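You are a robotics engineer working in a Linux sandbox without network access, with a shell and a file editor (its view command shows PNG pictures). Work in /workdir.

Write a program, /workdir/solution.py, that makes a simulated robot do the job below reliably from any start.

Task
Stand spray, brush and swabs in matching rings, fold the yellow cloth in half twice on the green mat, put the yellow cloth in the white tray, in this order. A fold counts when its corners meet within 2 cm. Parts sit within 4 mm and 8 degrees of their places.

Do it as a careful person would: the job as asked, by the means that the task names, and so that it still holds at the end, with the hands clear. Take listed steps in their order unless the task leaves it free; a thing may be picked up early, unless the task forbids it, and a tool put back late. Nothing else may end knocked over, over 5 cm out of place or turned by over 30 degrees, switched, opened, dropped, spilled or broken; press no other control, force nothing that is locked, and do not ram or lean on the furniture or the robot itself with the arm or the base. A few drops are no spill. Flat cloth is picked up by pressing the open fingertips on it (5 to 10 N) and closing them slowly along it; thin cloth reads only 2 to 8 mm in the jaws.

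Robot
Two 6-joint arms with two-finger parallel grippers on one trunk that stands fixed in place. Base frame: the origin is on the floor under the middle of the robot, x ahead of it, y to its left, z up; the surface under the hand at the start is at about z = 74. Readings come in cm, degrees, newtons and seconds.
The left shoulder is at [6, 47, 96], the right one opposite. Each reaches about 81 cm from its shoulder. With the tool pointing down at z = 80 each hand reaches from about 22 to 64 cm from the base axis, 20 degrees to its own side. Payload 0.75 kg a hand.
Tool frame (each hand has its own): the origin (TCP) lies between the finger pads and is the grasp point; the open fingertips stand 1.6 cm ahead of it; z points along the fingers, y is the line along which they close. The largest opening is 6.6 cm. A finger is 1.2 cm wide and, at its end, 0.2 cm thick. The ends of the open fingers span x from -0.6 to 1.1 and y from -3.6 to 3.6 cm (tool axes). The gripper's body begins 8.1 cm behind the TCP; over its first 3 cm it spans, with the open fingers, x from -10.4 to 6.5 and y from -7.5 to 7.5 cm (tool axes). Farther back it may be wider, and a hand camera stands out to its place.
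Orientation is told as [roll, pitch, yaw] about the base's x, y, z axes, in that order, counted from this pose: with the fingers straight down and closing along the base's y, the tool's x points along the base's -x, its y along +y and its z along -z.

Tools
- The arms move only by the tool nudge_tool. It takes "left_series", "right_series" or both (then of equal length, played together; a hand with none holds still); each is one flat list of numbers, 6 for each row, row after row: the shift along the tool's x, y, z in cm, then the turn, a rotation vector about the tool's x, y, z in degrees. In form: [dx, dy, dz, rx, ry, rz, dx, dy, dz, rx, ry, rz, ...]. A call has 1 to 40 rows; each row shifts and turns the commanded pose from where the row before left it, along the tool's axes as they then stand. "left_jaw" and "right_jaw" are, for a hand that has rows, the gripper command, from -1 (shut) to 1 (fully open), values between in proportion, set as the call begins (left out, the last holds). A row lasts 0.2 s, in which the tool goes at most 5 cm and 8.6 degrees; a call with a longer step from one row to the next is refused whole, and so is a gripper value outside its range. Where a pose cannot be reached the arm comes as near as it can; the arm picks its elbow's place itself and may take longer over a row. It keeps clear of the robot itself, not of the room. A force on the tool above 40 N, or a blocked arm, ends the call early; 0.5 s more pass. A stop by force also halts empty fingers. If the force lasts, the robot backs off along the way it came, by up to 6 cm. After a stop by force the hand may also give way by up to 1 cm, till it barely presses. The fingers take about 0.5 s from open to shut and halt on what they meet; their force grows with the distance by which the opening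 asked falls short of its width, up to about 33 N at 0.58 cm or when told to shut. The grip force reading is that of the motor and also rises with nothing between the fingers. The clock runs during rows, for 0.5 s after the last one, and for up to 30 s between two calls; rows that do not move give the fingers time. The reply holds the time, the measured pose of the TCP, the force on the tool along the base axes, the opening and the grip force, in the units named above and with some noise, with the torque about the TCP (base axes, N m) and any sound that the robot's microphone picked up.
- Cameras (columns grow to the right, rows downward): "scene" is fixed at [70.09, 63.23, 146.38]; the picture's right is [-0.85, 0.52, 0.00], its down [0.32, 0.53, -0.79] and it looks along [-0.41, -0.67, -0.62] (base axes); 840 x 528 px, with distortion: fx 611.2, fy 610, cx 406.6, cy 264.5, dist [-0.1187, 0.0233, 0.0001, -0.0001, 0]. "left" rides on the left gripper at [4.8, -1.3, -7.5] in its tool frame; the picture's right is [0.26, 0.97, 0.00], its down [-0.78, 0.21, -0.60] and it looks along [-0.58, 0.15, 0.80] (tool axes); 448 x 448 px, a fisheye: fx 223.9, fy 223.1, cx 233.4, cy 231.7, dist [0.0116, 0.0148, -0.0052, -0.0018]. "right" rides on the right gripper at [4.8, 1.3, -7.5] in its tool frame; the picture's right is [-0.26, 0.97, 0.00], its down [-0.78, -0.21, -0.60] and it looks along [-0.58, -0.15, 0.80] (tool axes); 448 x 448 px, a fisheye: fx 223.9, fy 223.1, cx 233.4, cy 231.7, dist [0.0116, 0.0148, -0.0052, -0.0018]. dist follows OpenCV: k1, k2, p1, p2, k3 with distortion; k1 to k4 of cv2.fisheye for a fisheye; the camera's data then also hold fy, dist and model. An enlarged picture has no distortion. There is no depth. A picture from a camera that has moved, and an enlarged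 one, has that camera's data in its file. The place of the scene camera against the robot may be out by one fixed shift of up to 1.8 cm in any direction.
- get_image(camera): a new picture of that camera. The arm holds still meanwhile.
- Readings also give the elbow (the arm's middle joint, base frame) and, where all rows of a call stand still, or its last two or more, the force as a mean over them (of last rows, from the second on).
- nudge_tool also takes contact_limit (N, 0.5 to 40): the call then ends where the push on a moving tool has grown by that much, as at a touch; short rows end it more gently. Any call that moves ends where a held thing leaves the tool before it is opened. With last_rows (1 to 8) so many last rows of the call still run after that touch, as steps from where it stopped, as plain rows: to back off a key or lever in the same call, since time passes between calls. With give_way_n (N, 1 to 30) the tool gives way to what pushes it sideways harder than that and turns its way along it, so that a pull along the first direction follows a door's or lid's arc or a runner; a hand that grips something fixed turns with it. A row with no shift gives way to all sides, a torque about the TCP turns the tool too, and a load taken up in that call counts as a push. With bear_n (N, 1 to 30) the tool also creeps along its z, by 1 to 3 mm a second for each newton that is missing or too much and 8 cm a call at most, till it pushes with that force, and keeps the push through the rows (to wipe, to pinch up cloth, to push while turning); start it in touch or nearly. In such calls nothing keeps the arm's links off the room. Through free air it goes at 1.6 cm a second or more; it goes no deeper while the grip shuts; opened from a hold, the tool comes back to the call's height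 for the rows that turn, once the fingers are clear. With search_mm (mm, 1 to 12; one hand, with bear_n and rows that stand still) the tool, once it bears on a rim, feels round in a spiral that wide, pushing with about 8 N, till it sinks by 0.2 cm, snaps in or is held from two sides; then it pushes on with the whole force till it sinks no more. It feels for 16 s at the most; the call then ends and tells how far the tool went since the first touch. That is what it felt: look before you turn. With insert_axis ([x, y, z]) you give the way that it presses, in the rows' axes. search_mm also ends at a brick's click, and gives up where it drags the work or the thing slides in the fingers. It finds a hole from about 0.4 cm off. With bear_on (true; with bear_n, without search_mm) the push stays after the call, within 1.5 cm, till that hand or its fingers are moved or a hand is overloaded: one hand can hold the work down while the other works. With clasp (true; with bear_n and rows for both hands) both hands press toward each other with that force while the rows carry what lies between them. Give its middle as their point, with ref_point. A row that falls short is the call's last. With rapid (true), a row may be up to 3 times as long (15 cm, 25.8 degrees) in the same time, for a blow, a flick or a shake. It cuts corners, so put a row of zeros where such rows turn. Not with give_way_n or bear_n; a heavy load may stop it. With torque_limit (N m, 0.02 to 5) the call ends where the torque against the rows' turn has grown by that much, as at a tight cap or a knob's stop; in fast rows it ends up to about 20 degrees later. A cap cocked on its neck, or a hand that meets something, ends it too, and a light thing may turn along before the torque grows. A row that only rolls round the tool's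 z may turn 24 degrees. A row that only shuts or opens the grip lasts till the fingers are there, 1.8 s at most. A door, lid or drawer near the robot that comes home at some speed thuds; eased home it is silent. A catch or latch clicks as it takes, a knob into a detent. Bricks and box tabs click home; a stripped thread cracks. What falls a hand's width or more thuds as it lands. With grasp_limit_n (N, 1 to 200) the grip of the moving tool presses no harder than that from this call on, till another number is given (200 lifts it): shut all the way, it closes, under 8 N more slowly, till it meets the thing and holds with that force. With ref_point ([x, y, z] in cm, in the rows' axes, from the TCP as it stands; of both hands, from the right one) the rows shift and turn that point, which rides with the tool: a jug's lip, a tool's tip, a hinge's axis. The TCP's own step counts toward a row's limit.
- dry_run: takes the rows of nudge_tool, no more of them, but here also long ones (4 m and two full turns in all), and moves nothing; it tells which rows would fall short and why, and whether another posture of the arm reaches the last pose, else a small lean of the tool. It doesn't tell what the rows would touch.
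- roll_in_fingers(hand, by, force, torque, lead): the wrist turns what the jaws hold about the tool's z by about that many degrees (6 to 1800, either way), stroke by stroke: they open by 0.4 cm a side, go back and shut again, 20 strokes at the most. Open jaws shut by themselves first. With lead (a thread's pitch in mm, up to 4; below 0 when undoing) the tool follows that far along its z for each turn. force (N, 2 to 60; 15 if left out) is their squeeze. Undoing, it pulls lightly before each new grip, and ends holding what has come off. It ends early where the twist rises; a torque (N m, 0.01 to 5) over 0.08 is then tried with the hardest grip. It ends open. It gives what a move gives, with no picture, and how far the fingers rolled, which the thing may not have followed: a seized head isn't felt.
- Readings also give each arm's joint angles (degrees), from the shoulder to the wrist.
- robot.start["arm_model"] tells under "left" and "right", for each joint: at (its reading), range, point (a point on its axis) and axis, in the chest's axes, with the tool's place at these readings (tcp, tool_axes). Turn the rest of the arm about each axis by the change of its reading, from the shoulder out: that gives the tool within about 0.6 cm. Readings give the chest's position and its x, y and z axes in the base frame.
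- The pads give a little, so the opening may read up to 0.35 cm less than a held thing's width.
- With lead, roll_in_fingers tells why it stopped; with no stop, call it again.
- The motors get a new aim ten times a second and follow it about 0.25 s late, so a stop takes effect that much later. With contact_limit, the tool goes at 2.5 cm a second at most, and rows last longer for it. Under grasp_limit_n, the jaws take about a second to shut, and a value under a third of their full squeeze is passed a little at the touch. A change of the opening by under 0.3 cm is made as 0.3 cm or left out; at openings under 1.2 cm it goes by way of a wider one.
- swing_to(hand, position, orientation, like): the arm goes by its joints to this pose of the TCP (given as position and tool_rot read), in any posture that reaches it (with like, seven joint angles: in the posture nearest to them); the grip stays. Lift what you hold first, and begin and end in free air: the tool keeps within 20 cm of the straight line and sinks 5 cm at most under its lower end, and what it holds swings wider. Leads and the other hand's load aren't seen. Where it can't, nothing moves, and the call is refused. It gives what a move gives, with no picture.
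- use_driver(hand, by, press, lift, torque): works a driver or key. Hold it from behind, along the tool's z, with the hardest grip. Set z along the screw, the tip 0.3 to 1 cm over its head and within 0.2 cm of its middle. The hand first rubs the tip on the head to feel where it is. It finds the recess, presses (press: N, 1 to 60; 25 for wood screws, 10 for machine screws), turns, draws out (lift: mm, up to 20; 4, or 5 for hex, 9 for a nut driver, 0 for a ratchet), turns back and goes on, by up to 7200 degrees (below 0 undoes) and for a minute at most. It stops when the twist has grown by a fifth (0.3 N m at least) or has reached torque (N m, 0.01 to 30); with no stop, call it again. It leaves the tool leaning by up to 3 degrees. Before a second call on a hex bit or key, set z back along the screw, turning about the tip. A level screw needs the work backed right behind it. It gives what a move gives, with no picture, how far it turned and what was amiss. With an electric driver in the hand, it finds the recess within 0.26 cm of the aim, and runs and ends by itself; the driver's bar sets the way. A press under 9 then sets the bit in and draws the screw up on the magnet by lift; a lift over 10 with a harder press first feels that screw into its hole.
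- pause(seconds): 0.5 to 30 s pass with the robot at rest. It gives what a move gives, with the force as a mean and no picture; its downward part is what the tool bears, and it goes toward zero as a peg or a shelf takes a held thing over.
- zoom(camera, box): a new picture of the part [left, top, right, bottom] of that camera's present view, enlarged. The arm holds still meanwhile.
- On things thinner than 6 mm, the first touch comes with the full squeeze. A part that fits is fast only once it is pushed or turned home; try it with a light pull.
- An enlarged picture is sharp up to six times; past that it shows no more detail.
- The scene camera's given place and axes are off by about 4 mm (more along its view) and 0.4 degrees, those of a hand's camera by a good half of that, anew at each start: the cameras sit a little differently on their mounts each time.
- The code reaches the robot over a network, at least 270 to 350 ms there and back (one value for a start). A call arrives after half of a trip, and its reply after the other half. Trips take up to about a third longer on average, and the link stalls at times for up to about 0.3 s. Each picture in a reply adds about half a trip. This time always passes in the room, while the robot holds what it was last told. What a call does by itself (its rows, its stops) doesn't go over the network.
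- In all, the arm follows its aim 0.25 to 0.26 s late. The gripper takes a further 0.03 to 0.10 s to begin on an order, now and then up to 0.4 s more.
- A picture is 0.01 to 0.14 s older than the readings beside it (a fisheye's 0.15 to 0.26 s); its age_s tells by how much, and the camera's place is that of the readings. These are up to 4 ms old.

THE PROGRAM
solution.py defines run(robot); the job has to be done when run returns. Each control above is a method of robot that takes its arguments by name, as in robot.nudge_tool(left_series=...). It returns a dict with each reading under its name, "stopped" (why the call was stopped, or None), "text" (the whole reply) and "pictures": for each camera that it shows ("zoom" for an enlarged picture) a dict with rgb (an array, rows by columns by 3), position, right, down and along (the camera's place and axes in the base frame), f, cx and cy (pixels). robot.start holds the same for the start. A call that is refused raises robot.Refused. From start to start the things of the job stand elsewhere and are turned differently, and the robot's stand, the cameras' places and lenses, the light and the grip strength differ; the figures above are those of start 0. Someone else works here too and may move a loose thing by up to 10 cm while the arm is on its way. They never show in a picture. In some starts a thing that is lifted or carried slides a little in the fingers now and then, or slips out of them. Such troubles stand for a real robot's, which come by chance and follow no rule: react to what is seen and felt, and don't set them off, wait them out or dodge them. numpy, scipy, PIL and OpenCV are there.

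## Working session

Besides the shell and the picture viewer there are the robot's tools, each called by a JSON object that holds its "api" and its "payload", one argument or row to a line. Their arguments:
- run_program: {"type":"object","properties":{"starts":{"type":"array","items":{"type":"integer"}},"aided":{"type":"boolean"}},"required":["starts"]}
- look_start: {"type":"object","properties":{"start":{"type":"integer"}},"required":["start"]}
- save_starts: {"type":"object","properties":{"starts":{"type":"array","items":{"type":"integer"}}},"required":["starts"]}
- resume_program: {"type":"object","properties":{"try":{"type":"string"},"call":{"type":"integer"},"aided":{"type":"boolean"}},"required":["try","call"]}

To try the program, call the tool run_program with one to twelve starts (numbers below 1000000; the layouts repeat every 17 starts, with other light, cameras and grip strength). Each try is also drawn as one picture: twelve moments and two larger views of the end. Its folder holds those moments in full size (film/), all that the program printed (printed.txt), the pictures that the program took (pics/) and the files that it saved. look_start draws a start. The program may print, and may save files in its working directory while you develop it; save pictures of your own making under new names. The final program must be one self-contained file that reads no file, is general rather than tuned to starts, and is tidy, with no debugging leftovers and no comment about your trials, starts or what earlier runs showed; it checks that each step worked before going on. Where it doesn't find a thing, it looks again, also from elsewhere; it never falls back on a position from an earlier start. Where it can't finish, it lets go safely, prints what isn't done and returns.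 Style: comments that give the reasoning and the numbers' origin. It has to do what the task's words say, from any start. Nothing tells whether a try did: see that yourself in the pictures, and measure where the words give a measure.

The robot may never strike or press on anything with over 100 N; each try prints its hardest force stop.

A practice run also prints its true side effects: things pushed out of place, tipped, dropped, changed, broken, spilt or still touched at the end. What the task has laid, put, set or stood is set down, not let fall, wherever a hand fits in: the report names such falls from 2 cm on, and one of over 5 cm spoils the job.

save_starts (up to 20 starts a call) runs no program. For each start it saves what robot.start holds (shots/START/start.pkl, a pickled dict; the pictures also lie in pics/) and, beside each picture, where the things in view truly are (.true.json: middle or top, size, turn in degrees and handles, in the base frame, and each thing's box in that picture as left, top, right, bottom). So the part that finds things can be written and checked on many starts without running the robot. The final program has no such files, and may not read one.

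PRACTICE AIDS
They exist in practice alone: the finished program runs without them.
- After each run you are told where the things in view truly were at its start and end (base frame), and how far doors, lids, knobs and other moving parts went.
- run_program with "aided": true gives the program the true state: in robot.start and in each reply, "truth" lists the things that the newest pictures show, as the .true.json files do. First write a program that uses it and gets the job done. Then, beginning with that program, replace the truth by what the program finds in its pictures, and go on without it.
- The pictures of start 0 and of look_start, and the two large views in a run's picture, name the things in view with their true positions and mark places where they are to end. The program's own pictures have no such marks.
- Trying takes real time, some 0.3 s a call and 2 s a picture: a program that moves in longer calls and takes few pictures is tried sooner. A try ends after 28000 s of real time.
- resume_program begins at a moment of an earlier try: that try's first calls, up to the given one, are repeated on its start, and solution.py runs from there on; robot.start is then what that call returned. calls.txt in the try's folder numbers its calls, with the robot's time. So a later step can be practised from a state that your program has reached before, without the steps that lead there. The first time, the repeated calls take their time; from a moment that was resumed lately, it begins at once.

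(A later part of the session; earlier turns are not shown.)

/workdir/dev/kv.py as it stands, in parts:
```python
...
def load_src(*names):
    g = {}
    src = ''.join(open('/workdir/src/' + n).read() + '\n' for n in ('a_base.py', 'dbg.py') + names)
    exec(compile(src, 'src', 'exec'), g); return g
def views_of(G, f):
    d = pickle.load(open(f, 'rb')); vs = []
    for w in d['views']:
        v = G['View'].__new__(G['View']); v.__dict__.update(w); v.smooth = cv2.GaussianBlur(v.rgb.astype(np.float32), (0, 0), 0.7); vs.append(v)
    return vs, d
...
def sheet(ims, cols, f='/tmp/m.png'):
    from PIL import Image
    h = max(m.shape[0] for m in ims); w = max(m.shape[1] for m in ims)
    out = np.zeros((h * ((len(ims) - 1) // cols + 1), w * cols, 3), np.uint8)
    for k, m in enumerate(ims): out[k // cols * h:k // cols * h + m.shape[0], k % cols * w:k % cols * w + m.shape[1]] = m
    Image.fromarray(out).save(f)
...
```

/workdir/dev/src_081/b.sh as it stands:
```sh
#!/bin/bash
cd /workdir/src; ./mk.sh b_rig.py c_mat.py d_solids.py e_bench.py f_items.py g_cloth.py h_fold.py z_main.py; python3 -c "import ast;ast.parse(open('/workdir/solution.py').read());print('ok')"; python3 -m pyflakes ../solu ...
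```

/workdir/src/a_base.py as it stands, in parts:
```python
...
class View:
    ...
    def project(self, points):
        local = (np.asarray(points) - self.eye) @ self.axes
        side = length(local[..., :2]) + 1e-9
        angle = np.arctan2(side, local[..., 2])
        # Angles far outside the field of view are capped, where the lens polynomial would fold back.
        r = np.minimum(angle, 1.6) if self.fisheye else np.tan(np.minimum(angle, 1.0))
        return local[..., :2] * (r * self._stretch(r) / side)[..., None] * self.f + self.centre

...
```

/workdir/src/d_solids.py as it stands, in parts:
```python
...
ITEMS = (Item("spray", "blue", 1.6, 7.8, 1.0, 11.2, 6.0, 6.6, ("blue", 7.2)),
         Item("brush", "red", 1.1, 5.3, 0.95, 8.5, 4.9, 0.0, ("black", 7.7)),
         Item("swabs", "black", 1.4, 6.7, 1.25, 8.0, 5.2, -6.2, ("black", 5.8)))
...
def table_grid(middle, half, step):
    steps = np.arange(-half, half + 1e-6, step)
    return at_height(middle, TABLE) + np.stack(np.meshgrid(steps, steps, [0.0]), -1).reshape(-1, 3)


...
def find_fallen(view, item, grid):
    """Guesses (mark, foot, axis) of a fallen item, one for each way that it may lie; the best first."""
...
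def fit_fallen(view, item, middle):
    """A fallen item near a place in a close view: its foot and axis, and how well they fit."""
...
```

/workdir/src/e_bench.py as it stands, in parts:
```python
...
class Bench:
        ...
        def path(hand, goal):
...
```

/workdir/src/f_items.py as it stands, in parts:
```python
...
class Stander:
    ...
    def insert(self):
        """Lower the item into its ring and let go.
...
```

View /tmp/m.png

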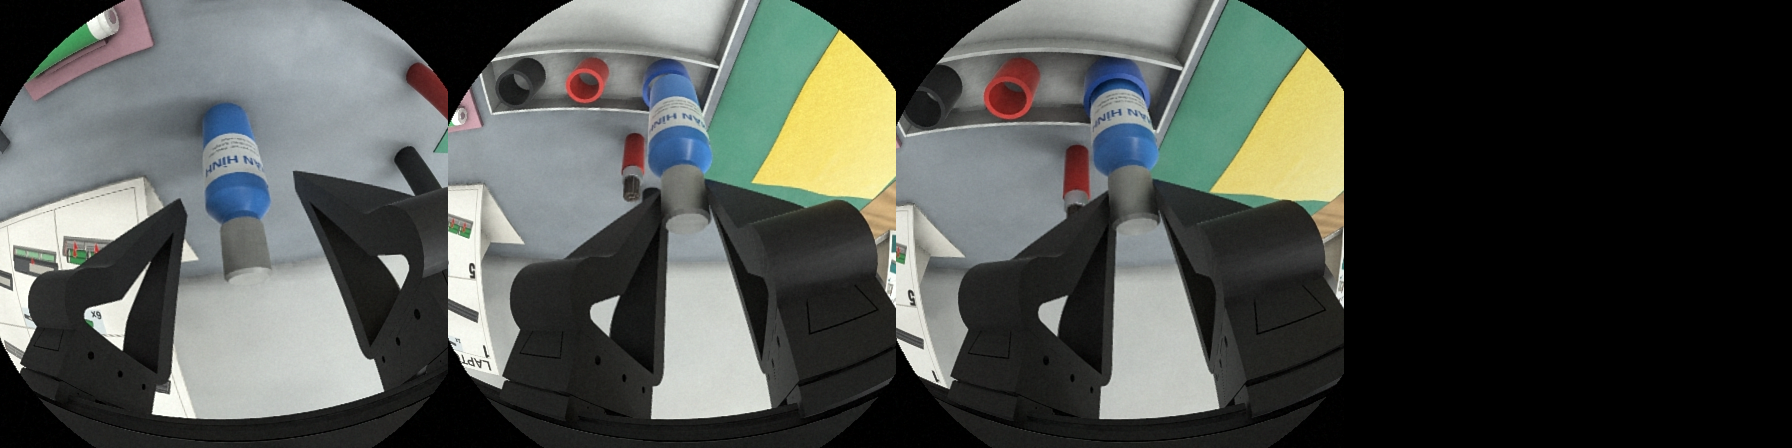

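```bash
cd /workdir; cat > dev/t_fall2.py <<'E'
import sys,time; sys.path.insert(0,'dev')
from kv import *
G=load_src('b_rig.py','c_mat.py','d_solids.py'); globals().update({k:v for k,v in G.items() if not k.startswith('__')})
G['P']=lambda *a:None
ims=[]
for f in sys.argv[1:]:
    r,s,n=f.split('_'); g=glob.glob(f'runs/{r}_start{s}/keep_{int(n):03d}_f*.pkl')[0]
    vs,d=views_of(G,g); v=vs[0]; z=300/448; m=cv2.resize(v.rgb,None,fx=z,fy=z,interpolation=cv2.INTER_AREA); item=[i for i in ITEMS if i.name==d['item']][0]
    if 'middle' in d: foot,axis,fit=fit_fallen(v,item,d['middle'])
    else:
        gs=find_fallen(v,item,table_grid(np.array([50,-28,0]),30,0.4)); fit,foot,axis=gs[0] if gs else (0,None,None)
    if foot is not None:
        u=(v.project(np.array([foot,foot+axis*item.height]))*z).astype(int); cv2.arrowedLine(m,tuple(u[0].tolist()),tuple(u[1].tolist()),(255,255,0),1)
    cv2.circle(m,tuple((v.project(np.array(d['thing']['centre']))*z).astype(int).tolist()),3,(0,255,0),-1)
    cv2.putText(m,f'{s} {n} {fit:.2f}',(2,295),0,.5,(255,255,0)); ims.append(m)
sheet(ims,6)
E
ls runs/082_start1510/keep*far* runs/082_start1511/keep*far* runs/082_start1512/keep*far* runs/082_start1514/keep*far* | sed 's/.*start//; s/.keep//; s/_far.pkl//' | tr '\n' ' '; python3 dev/t_fall2.py 082_1510_70 082_1510_90 082_1510_103 082_1510_109 082_1511_226 082_1511_232 082_1512_29 082_1512_39 082_1512_43 082_1512_92 082_1513_155 082_1514_57 082_1514_164 082_1514_170 082_1515_32 082_1515_94 082_1513_29 082_1511_199; grep RESULT runs/082_*/out.txt | sed 's/.*start//; s/.out.txt:/ /' | awk '{print $1,$2,$5,$6,$7,$8,$9,$10}' | awk '{ok=($8=="0)"&&$5~/\[5[012]/); if ((ok&&$4<0.75)||(!ok&&$4>0.2)) print}'
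```

```text
1510_067 1510_091 1510_097 1510_104 1510_110 1510_131 1510_137 1510_144 1510_150 1510_169 1510_175 1510_182 1510_188 1510_209 1510_215 1510_222 1510_228 1510_252 1510_258 1510_268 1510_274 1511_057 1511_081 1511_101 1511_107 1511_117 1511_120 1511_130 1511_196 1511_227 1511_233 1511_247 1511_261 1511_267 1511_277 1511_293 1511_299 1511_313 1511_319 1511_333 1512_026 1512_040 1512_046 1512_056 1512_073 1512_079 1512_089 1514_054 1514_075 1514_100 1514_165 1514_171 1514_185 1514_201 1514_219 1514_233 1514_247 1514_265 1514_279 1514_293 1514_299 1510 #207 brush 0.52 ([35.7, -29.9, 75.5], 90)
1510 #222 brush 0.38 ([35.7, -29.9, 75.5], 90)
1510 #320 brush 0.39 ([52.0, -25.1, 78.6], 0)
1513 #150 brush 0.24 ([60.1, -16.8, 75.1], 90)
1514 #32 spray 0.67 ([52.0, -18.5, 80.0], 0)
1514 #34 spray 0.74 ([52.0, -18.5, 80.0], 0)
1515 #25 spray 0.55 ([65.9, -29.7, 75.6], 90)
1515 #27 spray 0.4 ([65.9, -29.7, 75.6], 90)
1515 #41 spray 0.57 ([65.9, -29.7, 75.6], 90)
1515 #43 spray 0.42 ([65.9, -29.7, 75.6], 90)
1515 #69 brush 0.73 ([52.1, -35.2, 78.6], 0)
1517 #108 spray 0.44 ([63.8, -39.1, 82.5], 30)
1517 #110 spray 0.32 ([63.8, -39.1, 82.5], 30)
1517 #112 spray 0.35 ([63.8, -39.1, 82.5], 30)
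1517 #123 spray 0.42 ([63.8, -39.1, 82.5], 30)
1517 #125 spray 0.35 ([63.8, -39.1, 82.5], 30)
1517 #127 spray 0.35 ([63.8, -39.1, 82.5], 30)
1517 #138 spray 0.37 ([63.8, -39.1, 82.5], 30)
1517 #140 spray 0.37 ([63.8, -39.1, 82.5], 30)
1517 #152 spray 0.42 ([63.8, -39.1, 82.5], 30)
1517 #154 spray 0.32 ([63.8, -39.1, 82.5], 30)
1517 #156 spray 0.36 ([63.8, -39.1, 82.5], 30)
1517 #174 spray 0.44 ([63.8, -39.1, 82.5], 30)
1517 #176 spray 0.33 ([63.8, -39.1, 82.5], 30)
1517 #178 spray 0.36 ([63.8, -39.1, 82.5], 30)
1517 #190 spray 0.4 ([63.8, -39.1, 82.5], 30)
1517 #192 spray 0.32 ([63.8, -39.1, 82.5], 30)
1517 #204 spray 0.42 ([63.8, -39.1, 82.5], 30)
1517 #206 spray 0.36 ([63.8, -39.1, 82.5], 30)
1517 #208 spray 0.35 ([63.8, -39.1, 82.5], 30)
1517 #220 spray 0.36 ([64.0, -39.5, 82.0], 34)
1517 #222 spray 0.33 ([64.0, -39.5, 82.0], 34)
1517 #234 spray 0.38 ([64.0, -39.8, 82.0], 35)
1517 #236 spray 0.42 ([64.0, -39.8, 82.0], 35)
1517 #238 spray 0.24 ([64.0, -39.8, 82.0], 35)Traceback (most recent call last):
  File "/workdir/dev/t_fall2.py", line 7, in <module>
    r,s,n=f.split('_'); g=glob.glob(f'runs/{r}_start{s}/keep_{int(n):03d}_f*.pkl')[0]
                          ~~~~~~~~~~~~~~~~~~~~~~~~~~~~~~~~~~~~~~~~~~~~~~~~~~~~~~~~^^^
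IndexError: list index out of range
```

View /tmp/m.png

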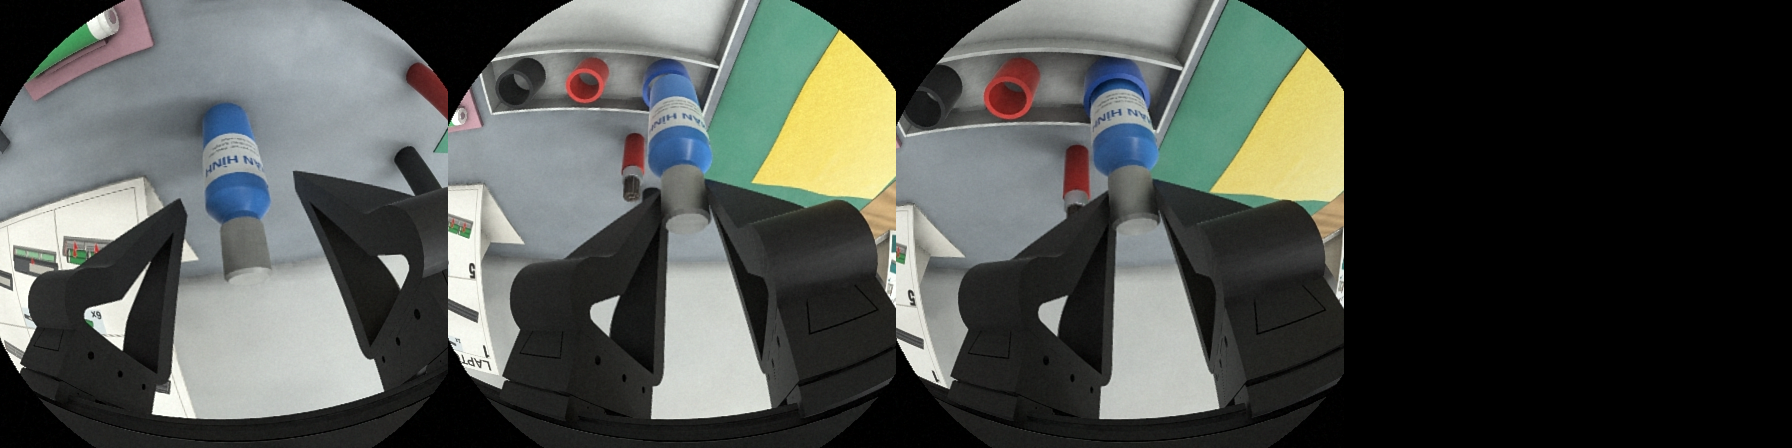

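```bash
cd /workdir; python3 dev/t_fall2.py 082_1510_70 082_1510_91 082_1510_104 082_1510_110 082_1511_227 082_1511_233 082_1512_29 082_1512_40 082_1512_46 082_1512_92 082_1513_155 082_1514_57 082_1514_165 082_1514_171 082_1515_32 082_1515_94 082_1513_29 082_1511_199; sed -n '/^#6[0-9] /,/^#7[3-9] /p' runs/082_start1511/out.txt | cut -c1-170 | head -12;  sed -n '/^#8[4-9] /,/^#9[3-9] /p' runs/082_start1511/out.txt | cut -c1-170 | head -8; sed -n '/^#7[0-9] /,/^#8[2-9] /p' runs/082_start1510/out.txt | cut -c1-170 | head -9;  sed -n '/^#11[3-9] /,/^#12[1-9] /p' runs/082_start1510/out.txt | cut -c1-170 | tail -7
```

```text
#60 t=107   fallen 0.1 1.0 [ 60.76 -37.41  75.2 ] [-0.17  0.98  0.  ]
#60 t=107   fallen 1.1 1.0 [ 60.44 -37.3   75.43] [-0.17  0.94  0.29]
#60 t=107   fallen 1.1 1.0 [ 60.44 -37.    76.97] [-0.17  0.94 -0.29]
#60 t=107   fallen 3.3 0.83 [ 60.16 -36.81  78.4 ] [-0.17  0.98  0.  ]
#60 t=107 FALLEN brush 1.0 (array([ 60.49, -36.36,  74.56]), array([ 0.15, -0.99, -0.02])) ([60.8, -36.4, 75.1], 90)
#60 t=107 plan brush [ 1.2  0.  95.   1.1  5.7]
#62 t=114 see brush [ 60.43 -36.06  74.65] [ 0.14 -0.99 -0.03] 1.0 ([60.8, -36.4, 75.1], 90)
#64 t=116 see brush [ 60.42 -36.1   75.05] [ 0.15 -0.99  0.02] 1.0 ([60.8, -36.4, 75.1], 90)
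#66 t=118 see brush [ 60.43 -36.17  75.19] [ 0.15 -0.99  0.04] 0.86 ([60.8, -36.4, 75.1], 90)
#67 t=121 gripped r [ 60.59 -36.63  75.77] [  0.4  -5.8 -82.1] gap 2.08 lag [-0.31  0.05 -0.31] F [4.0, 0.7, 7.0]
#67 t=121 SET UP -2.0 -100 94
#70 t=135   over well r [ 38.78 -34.33  77.78] [ 0.3 -3.6 89.6] gap 2.08 lag [-0.53 -0.07 -0.67] F [1.1, 0.3, 2.3]
#84 t=168   fallen 0.1 1.0 [ 38.4  -38.75  75.2 ] [0. 1. 0.]
#84 t=168   fallen 1.1 1.0 [ 38.4  -38.63  75.43] [0.   0.96 0.29]
#84 t=168   fallen 1.1 1.0 [ 38.4  -38.63  76.97] [ 0.    0.96 -0.29]
#84 t=168   fallen 3.3 0.75 [ 38.4  -33.45  78.4 ] [-0. -1.  0.]
#84 t=168 FALLEN brush 1.0 (array([ 38.67, -34.73,  74.55]), array([0.01, 1.  , 0.04])) ([39.0, -34.8, 75.5], 90)
#84 t=168 plan brush [  1.7 180.   60.    1.1   3.7]
#86 t=176 see brush [ 38.45 -34.96  74.49] [0.01 1.   0.02] 1.0 ([39.0, -34.8, 75.5], 90)
#88 t=179 see brush [ 38.41 -34.91  74.68] [-0.01  1.   -0.02] 0.96 ([39.0, -34.8, 75.5], 90)
#70 t=132   fallen 0.1 1.0 [ 60.39 -22.36  75.2 ] [0.5  0.87 0.  ]
#70 t=132   fallen 1.1 1.0 [ 62.68 -17.87  75.43] [-0.48 -0.83  0.29]
#70 t=132   fallen 1.1 1.0 [ 60.15 -22.26  76.97] [ 0.48  0.83 -0.29]
#70 t=132   fallen 3.3 0.67 [ 59.79 -22.06  78.4 ] [0.5  0.87 0.  ]
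#70 t=132 FALLEN brush 1.0 (array([ 60.87, -21.39,  74.42]), array([-0.5 , -0.86,  0.01])) ([60.8, -22.5, 75.1], 90)
#70 t=132 plan brush [ 0.8  0.  85.   1.1  8.5]
#72 t=143 see brush [ 61.04 -21.09  74.54] [-0.5  -0.87 -0.01] 1.0 ([60.8, -22.5, 75.1], 90)
#74 t=145 see brush [ 61.1  -21.56  74.74] [-0.49 -0.87 -0.02] 0.98 ([60.8, -22.5, 75.1], 90)
#76 t=147 see brush [ 61.19 -21.75  74.91] [-0.5  -0.87 -0.03] 1.0 ([60.8, -22.5, 75.1], 90)
#113 t=237 plan brush [  1.1 180.   55.    1.1   3. ]
#115 t=245 see brush [ 39.13 -24.87  74.63] [-0.02  1.    0.02] 1.0 ([39.1, -24.9, 75.5], 90)
#117 t=247 see brush [ 39.18 -24.68  74.85] [-0.03  1.   -0.  ] 0.94 ([39.1, -24.9, 75.5], 90)
#119 t=249 see brush [ 39.23 -24.62  74.96] [-0.03  1.   -0.  ] 0.98 ([39.1, -24.9, 75.5], 90)
#120 t=252 gripped r [ 38.9  -23.54  75.92] [ -0.5 -35.3 -88.1] gap 2.08 lag [-0.02 -0.39 -0.61] F [-3.1, 1.6, 9.0]
#120 t=252 SET UP 1.5 -99 55
#121 t=255    text: stopped in row 8 (right hand): the held thing left the tool; the commanded pose is now the measured one ['stopped in row 8 (right hand): the held thin
```

View /tmp/m.png

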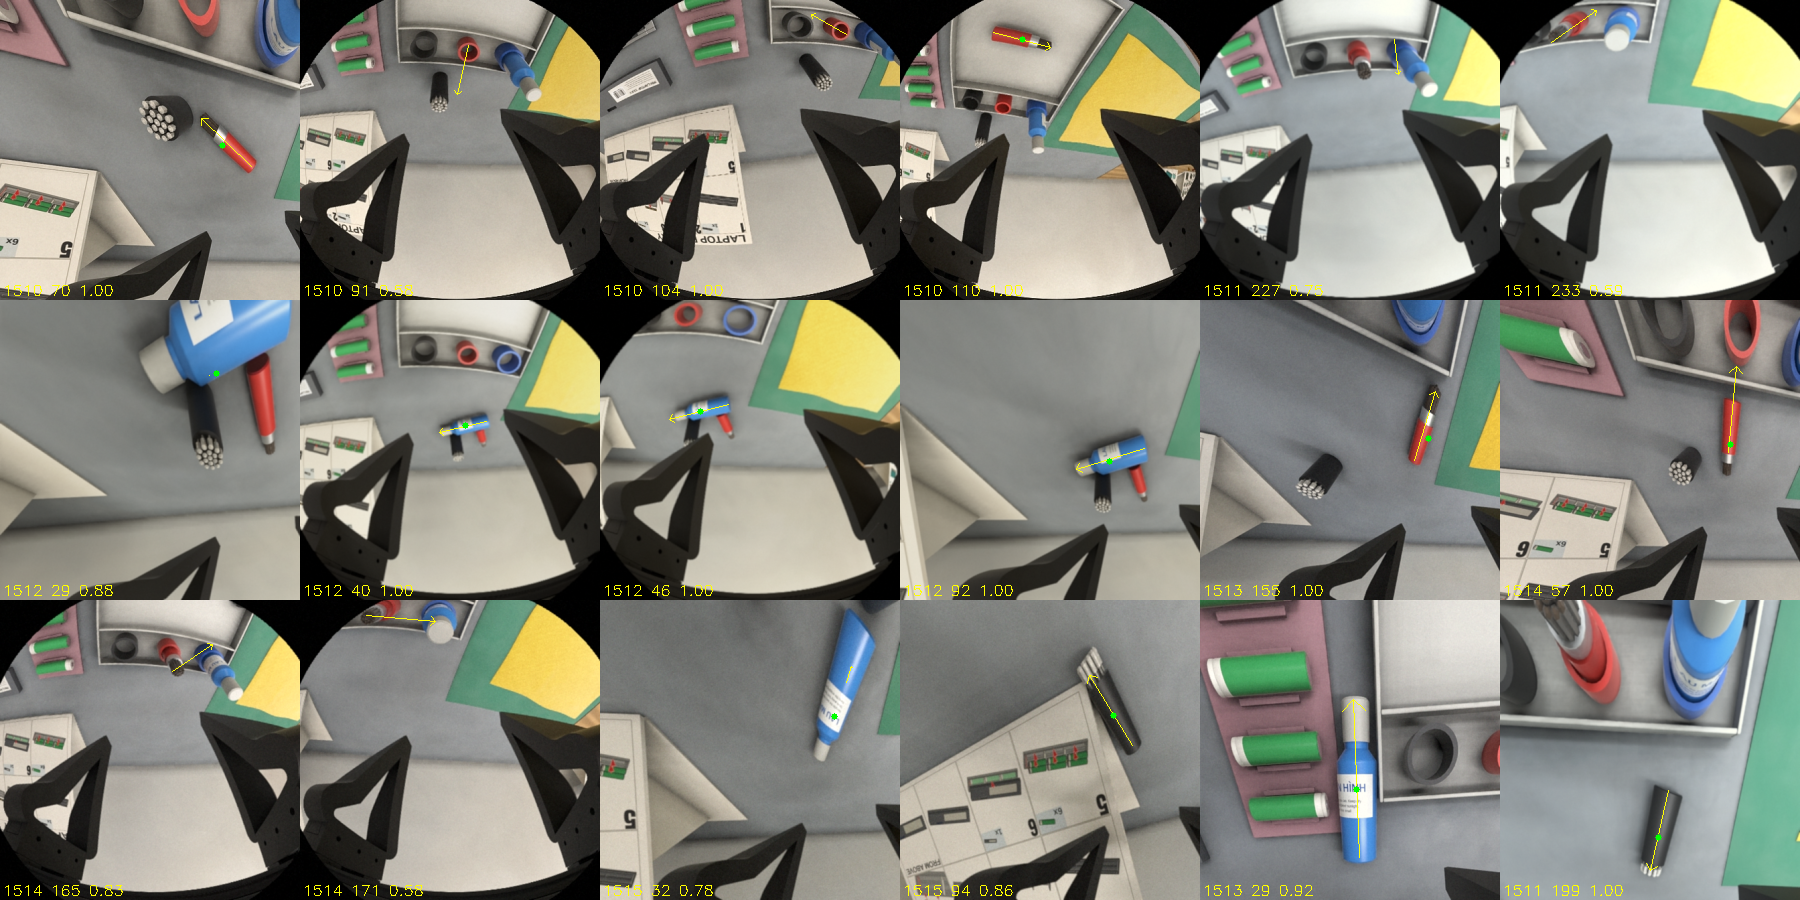

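```bash
cd /workdir/src; wc -l *.py; cat b.sh mk.sh; cat a_base.py dbg.py
```

```text
   187 a_base.py
   261 b_rig.py
   110 c_mat.py
   340 d_solids.py
    61 dbg.py
   178 e_bench.py
   370 f_items.py
   309 g_cloth.py
   400 h_fold.py
   191 x_all.py
    22 x_drop.py
    29 x_even.py
    23 x_look.py
    29 x_nip.py
    35 x_shear.py
    20 x_sq.py
   156 x_swing.py
    19 x_tilt.py
    29 x_tmp.py
    16 x_undo.py
    13 z_cloth.py
    12 z_items.py
    31 z_main.py
  2841 total
#!/bin/bash
cd /workdir/src; ./mk.sh b_rig.py c_mat.py d_solids.py e_bench.py f_items.py g_cloth.py h_fold.py z_main.py; python3 -c "import ast;ast.parse(open('/workdir/solution.py').read());print('ok')"; python3 -m pyflakes ../solution.py 2>&1 | head
#!/bin/bash
cd /workdir/src; cat a_base.py dbg.py "$@" > ../solution.py; python3 -m py_compile ../solution.py && date
import copy
import re
from itertools import product

import cv2
import numpy as np
from scipy.spatial import cKDTree
from scipy.spatial.transform import Rotation

# Lengths are in cm and angles in degrees throughout. A pose is a pair (point, 3 x 3 axes).
UP = np.array([0.0, 0.0, 1.0])
FINGERS_DOWN = np.diag([-1.0, 1.0, -1.0])   # the tool's axes at roll = pitch = yaw = 0
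TABLE = 74.0                                # the world's heights are counted from the table top
MAT_TOP, MAT_SIZE = TABLE + 0.2, 41.6       # measured on the mat
MAT_COLOUR = np.array([0.65, 1.0, 0.8])     # its red, green and blue in neutral light


class Trouble(Exception):
    """A step could not be finished; the message says which."""


# ---------------------------------------------------------------- geometry

def unit(v):
    return v / (np.linalg.norm(v, axis=-1, keepdims=True) + 1e-12)


def length(v):
    return np.linalg.norm(v, axis=-1)


def turn(vector):
    return Rotation.from_rotvec(vector, degrees=True).as_matrix()


def turn_vector(matrix):
    return Rotation.from_matrix(matrix).as_rotvec(degrees=True)


def turn_between(a, b):
    """The shortest turn that takes direction a to direction b."""
    return turn(unit(np.cross(a, b)) * np.degrees(np.arccos(np.clip(unit(a) @ unit(b), -1, 1))))


def across(axis, toward):
    """The direction square to an axis that lies nearest to another direction."""
    return unit(toward - (toward @ axis) * axis)


def heading(angle):
    return np.array([np.cos(np.radians(angle)), np.sin(np.radians(angle)), 0.0])


def bearing(v):
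    return np.degrees(np.arctan2(v[1], v[0]))


def wrap(angle):
    return (angle + 180) % 360 - 180


def at_height(point, z):
    return np.array([point[0], point[1], z], float)


def level(vector):
    return at_height(vector, 0)


def tool_axes(yaw, lean=0.0, toward=None):
    """Fingers down, turned by yaw, their tips then leant toward a bearing (the yaw if none is given)."""
    toward = yaw if toward is None else toward
    return turn(heading(toward - 90) * lean) @ turn(UP * yaw) @ FINGERS_DOWN


def blend(a, b, share):
    """The pose that lies a share of the way from pose a to pose b."""
    return a[0] + share * (b[0] - a[0]), turn(share * turn_vector(b[1] @ a[1].T)) @ a[1]


# ---------------------------------------------------------------- cameras

class View:
    """A picture with its camera model. `blocked` marks pixels that show the camera's own hand."""

    def __init__(self, picture, gains=None):
        self.rgb = picture["rgb"] if gains is None else np.clip(picture["rgb"] * gains + 0.5, 0, 255).astype(np.uint8)
        self.eye = np.array(picture["position"], float)
        axes = np.array([picture["right"], picture["down"], picture["along"]], float).T
        self.axes = Rotation.from_matrix(axes).as_matrix()
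        self.f = np.array([picture["f"], picture.get("fy", picture["f"])], float)
        self.centre = np.array([picture["cx"], picture["cy"]], float)
        self.fisheye = picture.get("model") == "fisheye"
        self.dist = np.array(picture.get("dist", [0.0] * 5), float)
        self.size = np.array(self.rgb.shape[1::-1])
        self.blocked = np.zeros(self.rgb.shape[:2], np.uint8)
        self.smooth = cv2.GaussianBlur(self.rgb.astype(np.float32), (0, 0), 0.7)

    def moved(self, shift, rotation, about):
        view = copy.copy(self)
        view.eye = about + rotation @ (self.eye - about) + shift
        view.axes = rotation @ self.axes
        return view

    def _stretch(self, r):
        """The lens model's radial factor (OpenCV's; the tangential terms are under 0.1 px)."""
        k, r2 = self.dist, r * r
        if self.fisheye:
            return 1 + r2 * (k[0] + r2 * (k[1] + r2 * (k[2] + r2 * k[3])))
        return 1 + r2 * (k[0] + r2 * k[1])

    def project(self, points):
        local = (np.asarray(points) - self.eye) @ self.axes
        side = length(local[..., :2]) + 1e-9
        angle = np.arctan2(side, local[..., 2])
        # Angles far outside the field of view are capped, where the lens polynomial would fold back.
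        r = np.minimum(angle, 1.6) if self.fisheye else np.tan(np.minimum(angle, 1.0))
        return local[..., :2] * (r * self._stretch(r) / side)[..., None] * self.f + self.centre

    def rays(self, pixels):
        xy = (np.asarray(pixels, float) - self.centre) / self.f
        r = seen = length(xy) + 1e-9
        for _ in range(8):
            r = seen / self._stretch(r)
        angle = r if self.fisheye else np.arctan(r)
        local = np.concatenate([xy * (np.sin(angle) / seen)[..., None], np.cos(angle)[..., None]], -1)
        return local @ self.axes.T

    def on_level(self, pixels, z):
        rays = self.rays(pixels)
        return self.eye + rays * ((z - self.eye[2]) / np.minimum(rays[..., 2], -1e-3))[..., None]

    def sample(self, image, pixels):
        """Bilinear samples of an image, of this picture's size, at pixels of any shape."""
        flat = np.asarray(pixels, np.float32).reshape(-1, 2)
        # remap wants a map of under 32767 pixels a side, so the list is folded into rows.
        rows = np.resize(flat, (len(flat) // 256 + 1, 256, 2)) if len(flat) else np.zeros((1, 256, 2), np.float32)
        values = cv2.remap(np.asarray(image, np.float32), rows[..., 0], rows[..., 1], cv2.INTER_LINEAR)
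        return values.reshape(rows.shape[0] * 256, -1)[:len(flat)].reshape(pixels.shape[:-1] + image.shape[2:])

    def shows(self, points):
        pixels = self.project(points)
        inside = ((pixels > 3) & (pixels < self.size - 4)).all(-1)
        column, row = np.moveaxis(np.clip(pixels, 0, self.size - 1).astype(int), -1, 0)
        return inside & (self.blocked[row, column] == 0)

    def block(self, points, margin=0):
        """Mark the convex hull of some points as hidden, on a copy of the mask."""
        hull = cv2.convexHull(np.clip(self.project(points), -3000, 3000).astype(np.int32))
        self.blocked = cv2.fillConvexPoly(self.blocked.copy(), hull, 1)
        if margin:
            cv2.polylines(self.blocked, [hull], True, 1, 2 * int(margin))

    def colours(self, points):
        """The colours seen at some points, with the grain smoothed."""
        return self.sample(self.smooth, self.project(points))


def hsv(rgb):
    values = np.asarray(rgb, np.float32).reshape(-1, 1, 3) / 255
    return np.moveaxis((cv2.cvtColor(values, cv2.COLOR_RGB2HSV) if len(values) else values).reshape(rgb.shape), -1, 0)


def white_balance(rgb):
    """Gains that halve a camera's colour cast, going by the mat; None if that hardly shows in the picture.

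    Taking out the whole cast would tint the cloth where it is overexposed.
    """
    colours = rgb[rgb[..., 1] > 80].astype(float)
    ratios = colours / colours[:, 1:2]
    # Under a cast, red against green is 0.55 to 0.77 on the mat and 0.88 or more on the table.
    ratios = ratios[(ratios[:, 0] < 0.82) & (ratios[:, 2] < 0.95)]
    return np.sqrt(MAT_COLOUR / np.median(ratios, 0)) if len(ratios) > 3000 else None


def is_green(rgb):
    """The mat has hue 137 to 162 and saturation 0.3 to 0.45; the table's saturation is under 0.18."""
    hue, saturation, value = hsv(rgb)
    return (hue > 115) & (hue < 180) & (saturation > 0.22) & (value > 0.22)


def is_yellow(rgb):
    """The cloth has hue 42 to 61 and saturation 0.45 to 0.76; wood lies under hue 38."""
    hue, saturation, value = hsv(rgb)
    return (hue > 38) & (hue < 75) & (saturation > 0.3) & (value > 0.4)


import os as _os, re as _re, pickle as _pickle
from PIL import Image as _Image
np.set_printoptions(precision=2, suppress=True, linewidth=200)
_m = _re.findall(r'start(\d+)', _os.getcwd())
START = int(_m[0]) if _m else -1
VAR = START // 17
class _Log:
    def __init__(s): s.f = open('out.txt', 'w') if _m else None; s.calls = []; s.n = 0; s.pics = []; s.truth = {}; s.clock = 0; s.ims = []
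    def wrap(s, robot):
        log = s
        class W:
            def __getattr__(w, k):
                a = getattr(robot, k)
                if k in ('start', 'Refused'): return a
                def f(**kw):
                    r = a(**kw); log.n += 1; log.clock = r.get('clock', log.clock); log.see(r); return r
                return f
        s.see(robot.start); return W()
    def see(s, r):
        for t in r.get('truth') or []: s.truth[t['name'] + ('_top' if 'top' in t else '')] = t
    def call(s, rig, aims, reply, options):
        s.calls.append(dict(n=s.n, opt=dict(options), stopped=reply['stopped'], clock=reply['clock'], **{h.name: dict(aim=h.aim, read=h.read, joints=reply[h.name + '_joint angles'], slack=h.slack, moved=h in aims, gap=h.opening, F=reply[h.name + '_wrist_force']) for h in rig.hands}))
        extra = [l for l in reply['text'].split('\n') if l and not _re.match('(clock|left_|right_|chest|left joints|right joints|truth)', l)]
        extra = [l for l in extra if "stops so far" not in l]
        if extra or reply["stopped"]: P('   text:', reply['stopped'], extra)
    def picture(s, rig, hand, view):
        s.pics.append(dict(n=s.n, cam=hand.name if hand else 'scene', off=(hand.shift, hand.rotation, hand.read[0]) if hand else rig.scene_error, pose=hand.pose if hand else None, gap=hand.opening if hand else None))
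    drawing = False
    def edges(s, view, points, seen, good, first):
        if first: s.e = []
        s.e.append((view, points, seen, good))
    def draw(s, H):
        s.cov = np.linalg.inv(H)
        if not s.drawing: return
        last = s.e[-len(s.e) // 7:]
        for view in {id(e[0]): e[0] for e in last}.values():
            U = np.concatenate([view.project(e[1]) for e in last if e[0] is view]); S = np.concatenate([e[2] for e in last if e[0] is view]); G = np.concatenate([e[3] for e in last if e[0] is view])
            if not S.any(): continue
            a = np.maximum(U[S].min(0) - 15, 0).astype(int); b = np.minimum(U[S].max(0) + 15, view.size).astype(int); z = 300 / max(b - a)
            m = cv2.resize(view.rgb[a[1]:b[1], a[0]:b[0]], None, fx=z, fy=z, interpolation=cv2.INTER_CUBIC)
            for u, sn, g in zip(U, S, G): cv2.circle(m, tuple(((u - a + .5) * z).astype(int).tolist()), 1, (0, 255, 0) if g else (255, 0, 255) if sn else (255, 255, 0), -1)
            s.k = getattr(s, 'k', 0) + 1; cv2.putText(m, str(s.n), (2, 12), 0, .45, (255, 255, 0)); s.image(m, '%03d' % s.k)
    def keep(s, tag, *views, **extra):
        if _m: _pickle.dump(dict(views=[{k: v for k, v in w.__dict__.items() if k != 'smooth'} for w in views], truth=s.truth.get('yellow cloth'), **extra), open(f'keep_{s.n:03d}_{tag}.pkl', 'wb'))
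    def save(s):
        _pickle.dump(dict(calls=s.calls, pics=s.pics), open('log.pkl', 'wb'))
    def image(s, m, tag=''):
        if _m: _Image.fromarray(m).save(f'dbg_{s.n:03d}_{tag}.png')
        else: s.ims.append(m)
LOG = _Log()
def P(*a): print(f'#{LOG.n} t={LOG.clock:.0f}', *a, file=LOG.f, flush=True)
def SHOW(tag, *hands):
    for h in hands:
        p, R = h.pose; P(tag, h.name[0], p, Rotation.from_matrix(R @ FINGERS_DOWN).as_euler('xyz', degrees=True).round(1), 'gap', h.opening, 'lag', h.aim[0] - h.read[0], 'F', LOG.calls[-1][h.name]['F'])
def TRUE(name):
    t = LOG.truth.get(name); return None if t is None else (t.get('own_corners') or (t.get('centre'), t.get('tilt')))

def SHOWMISS(poses):
    P('  miss', *[x for h, p in poses.items() for x in (h.name[0], p[0] - h.pose[0], turn_vector(p[1] @ h.pose[1].T).round(1))])
NAMES = dict(spray='screen spray', brush='dust brush', swabs='swab tube')
```

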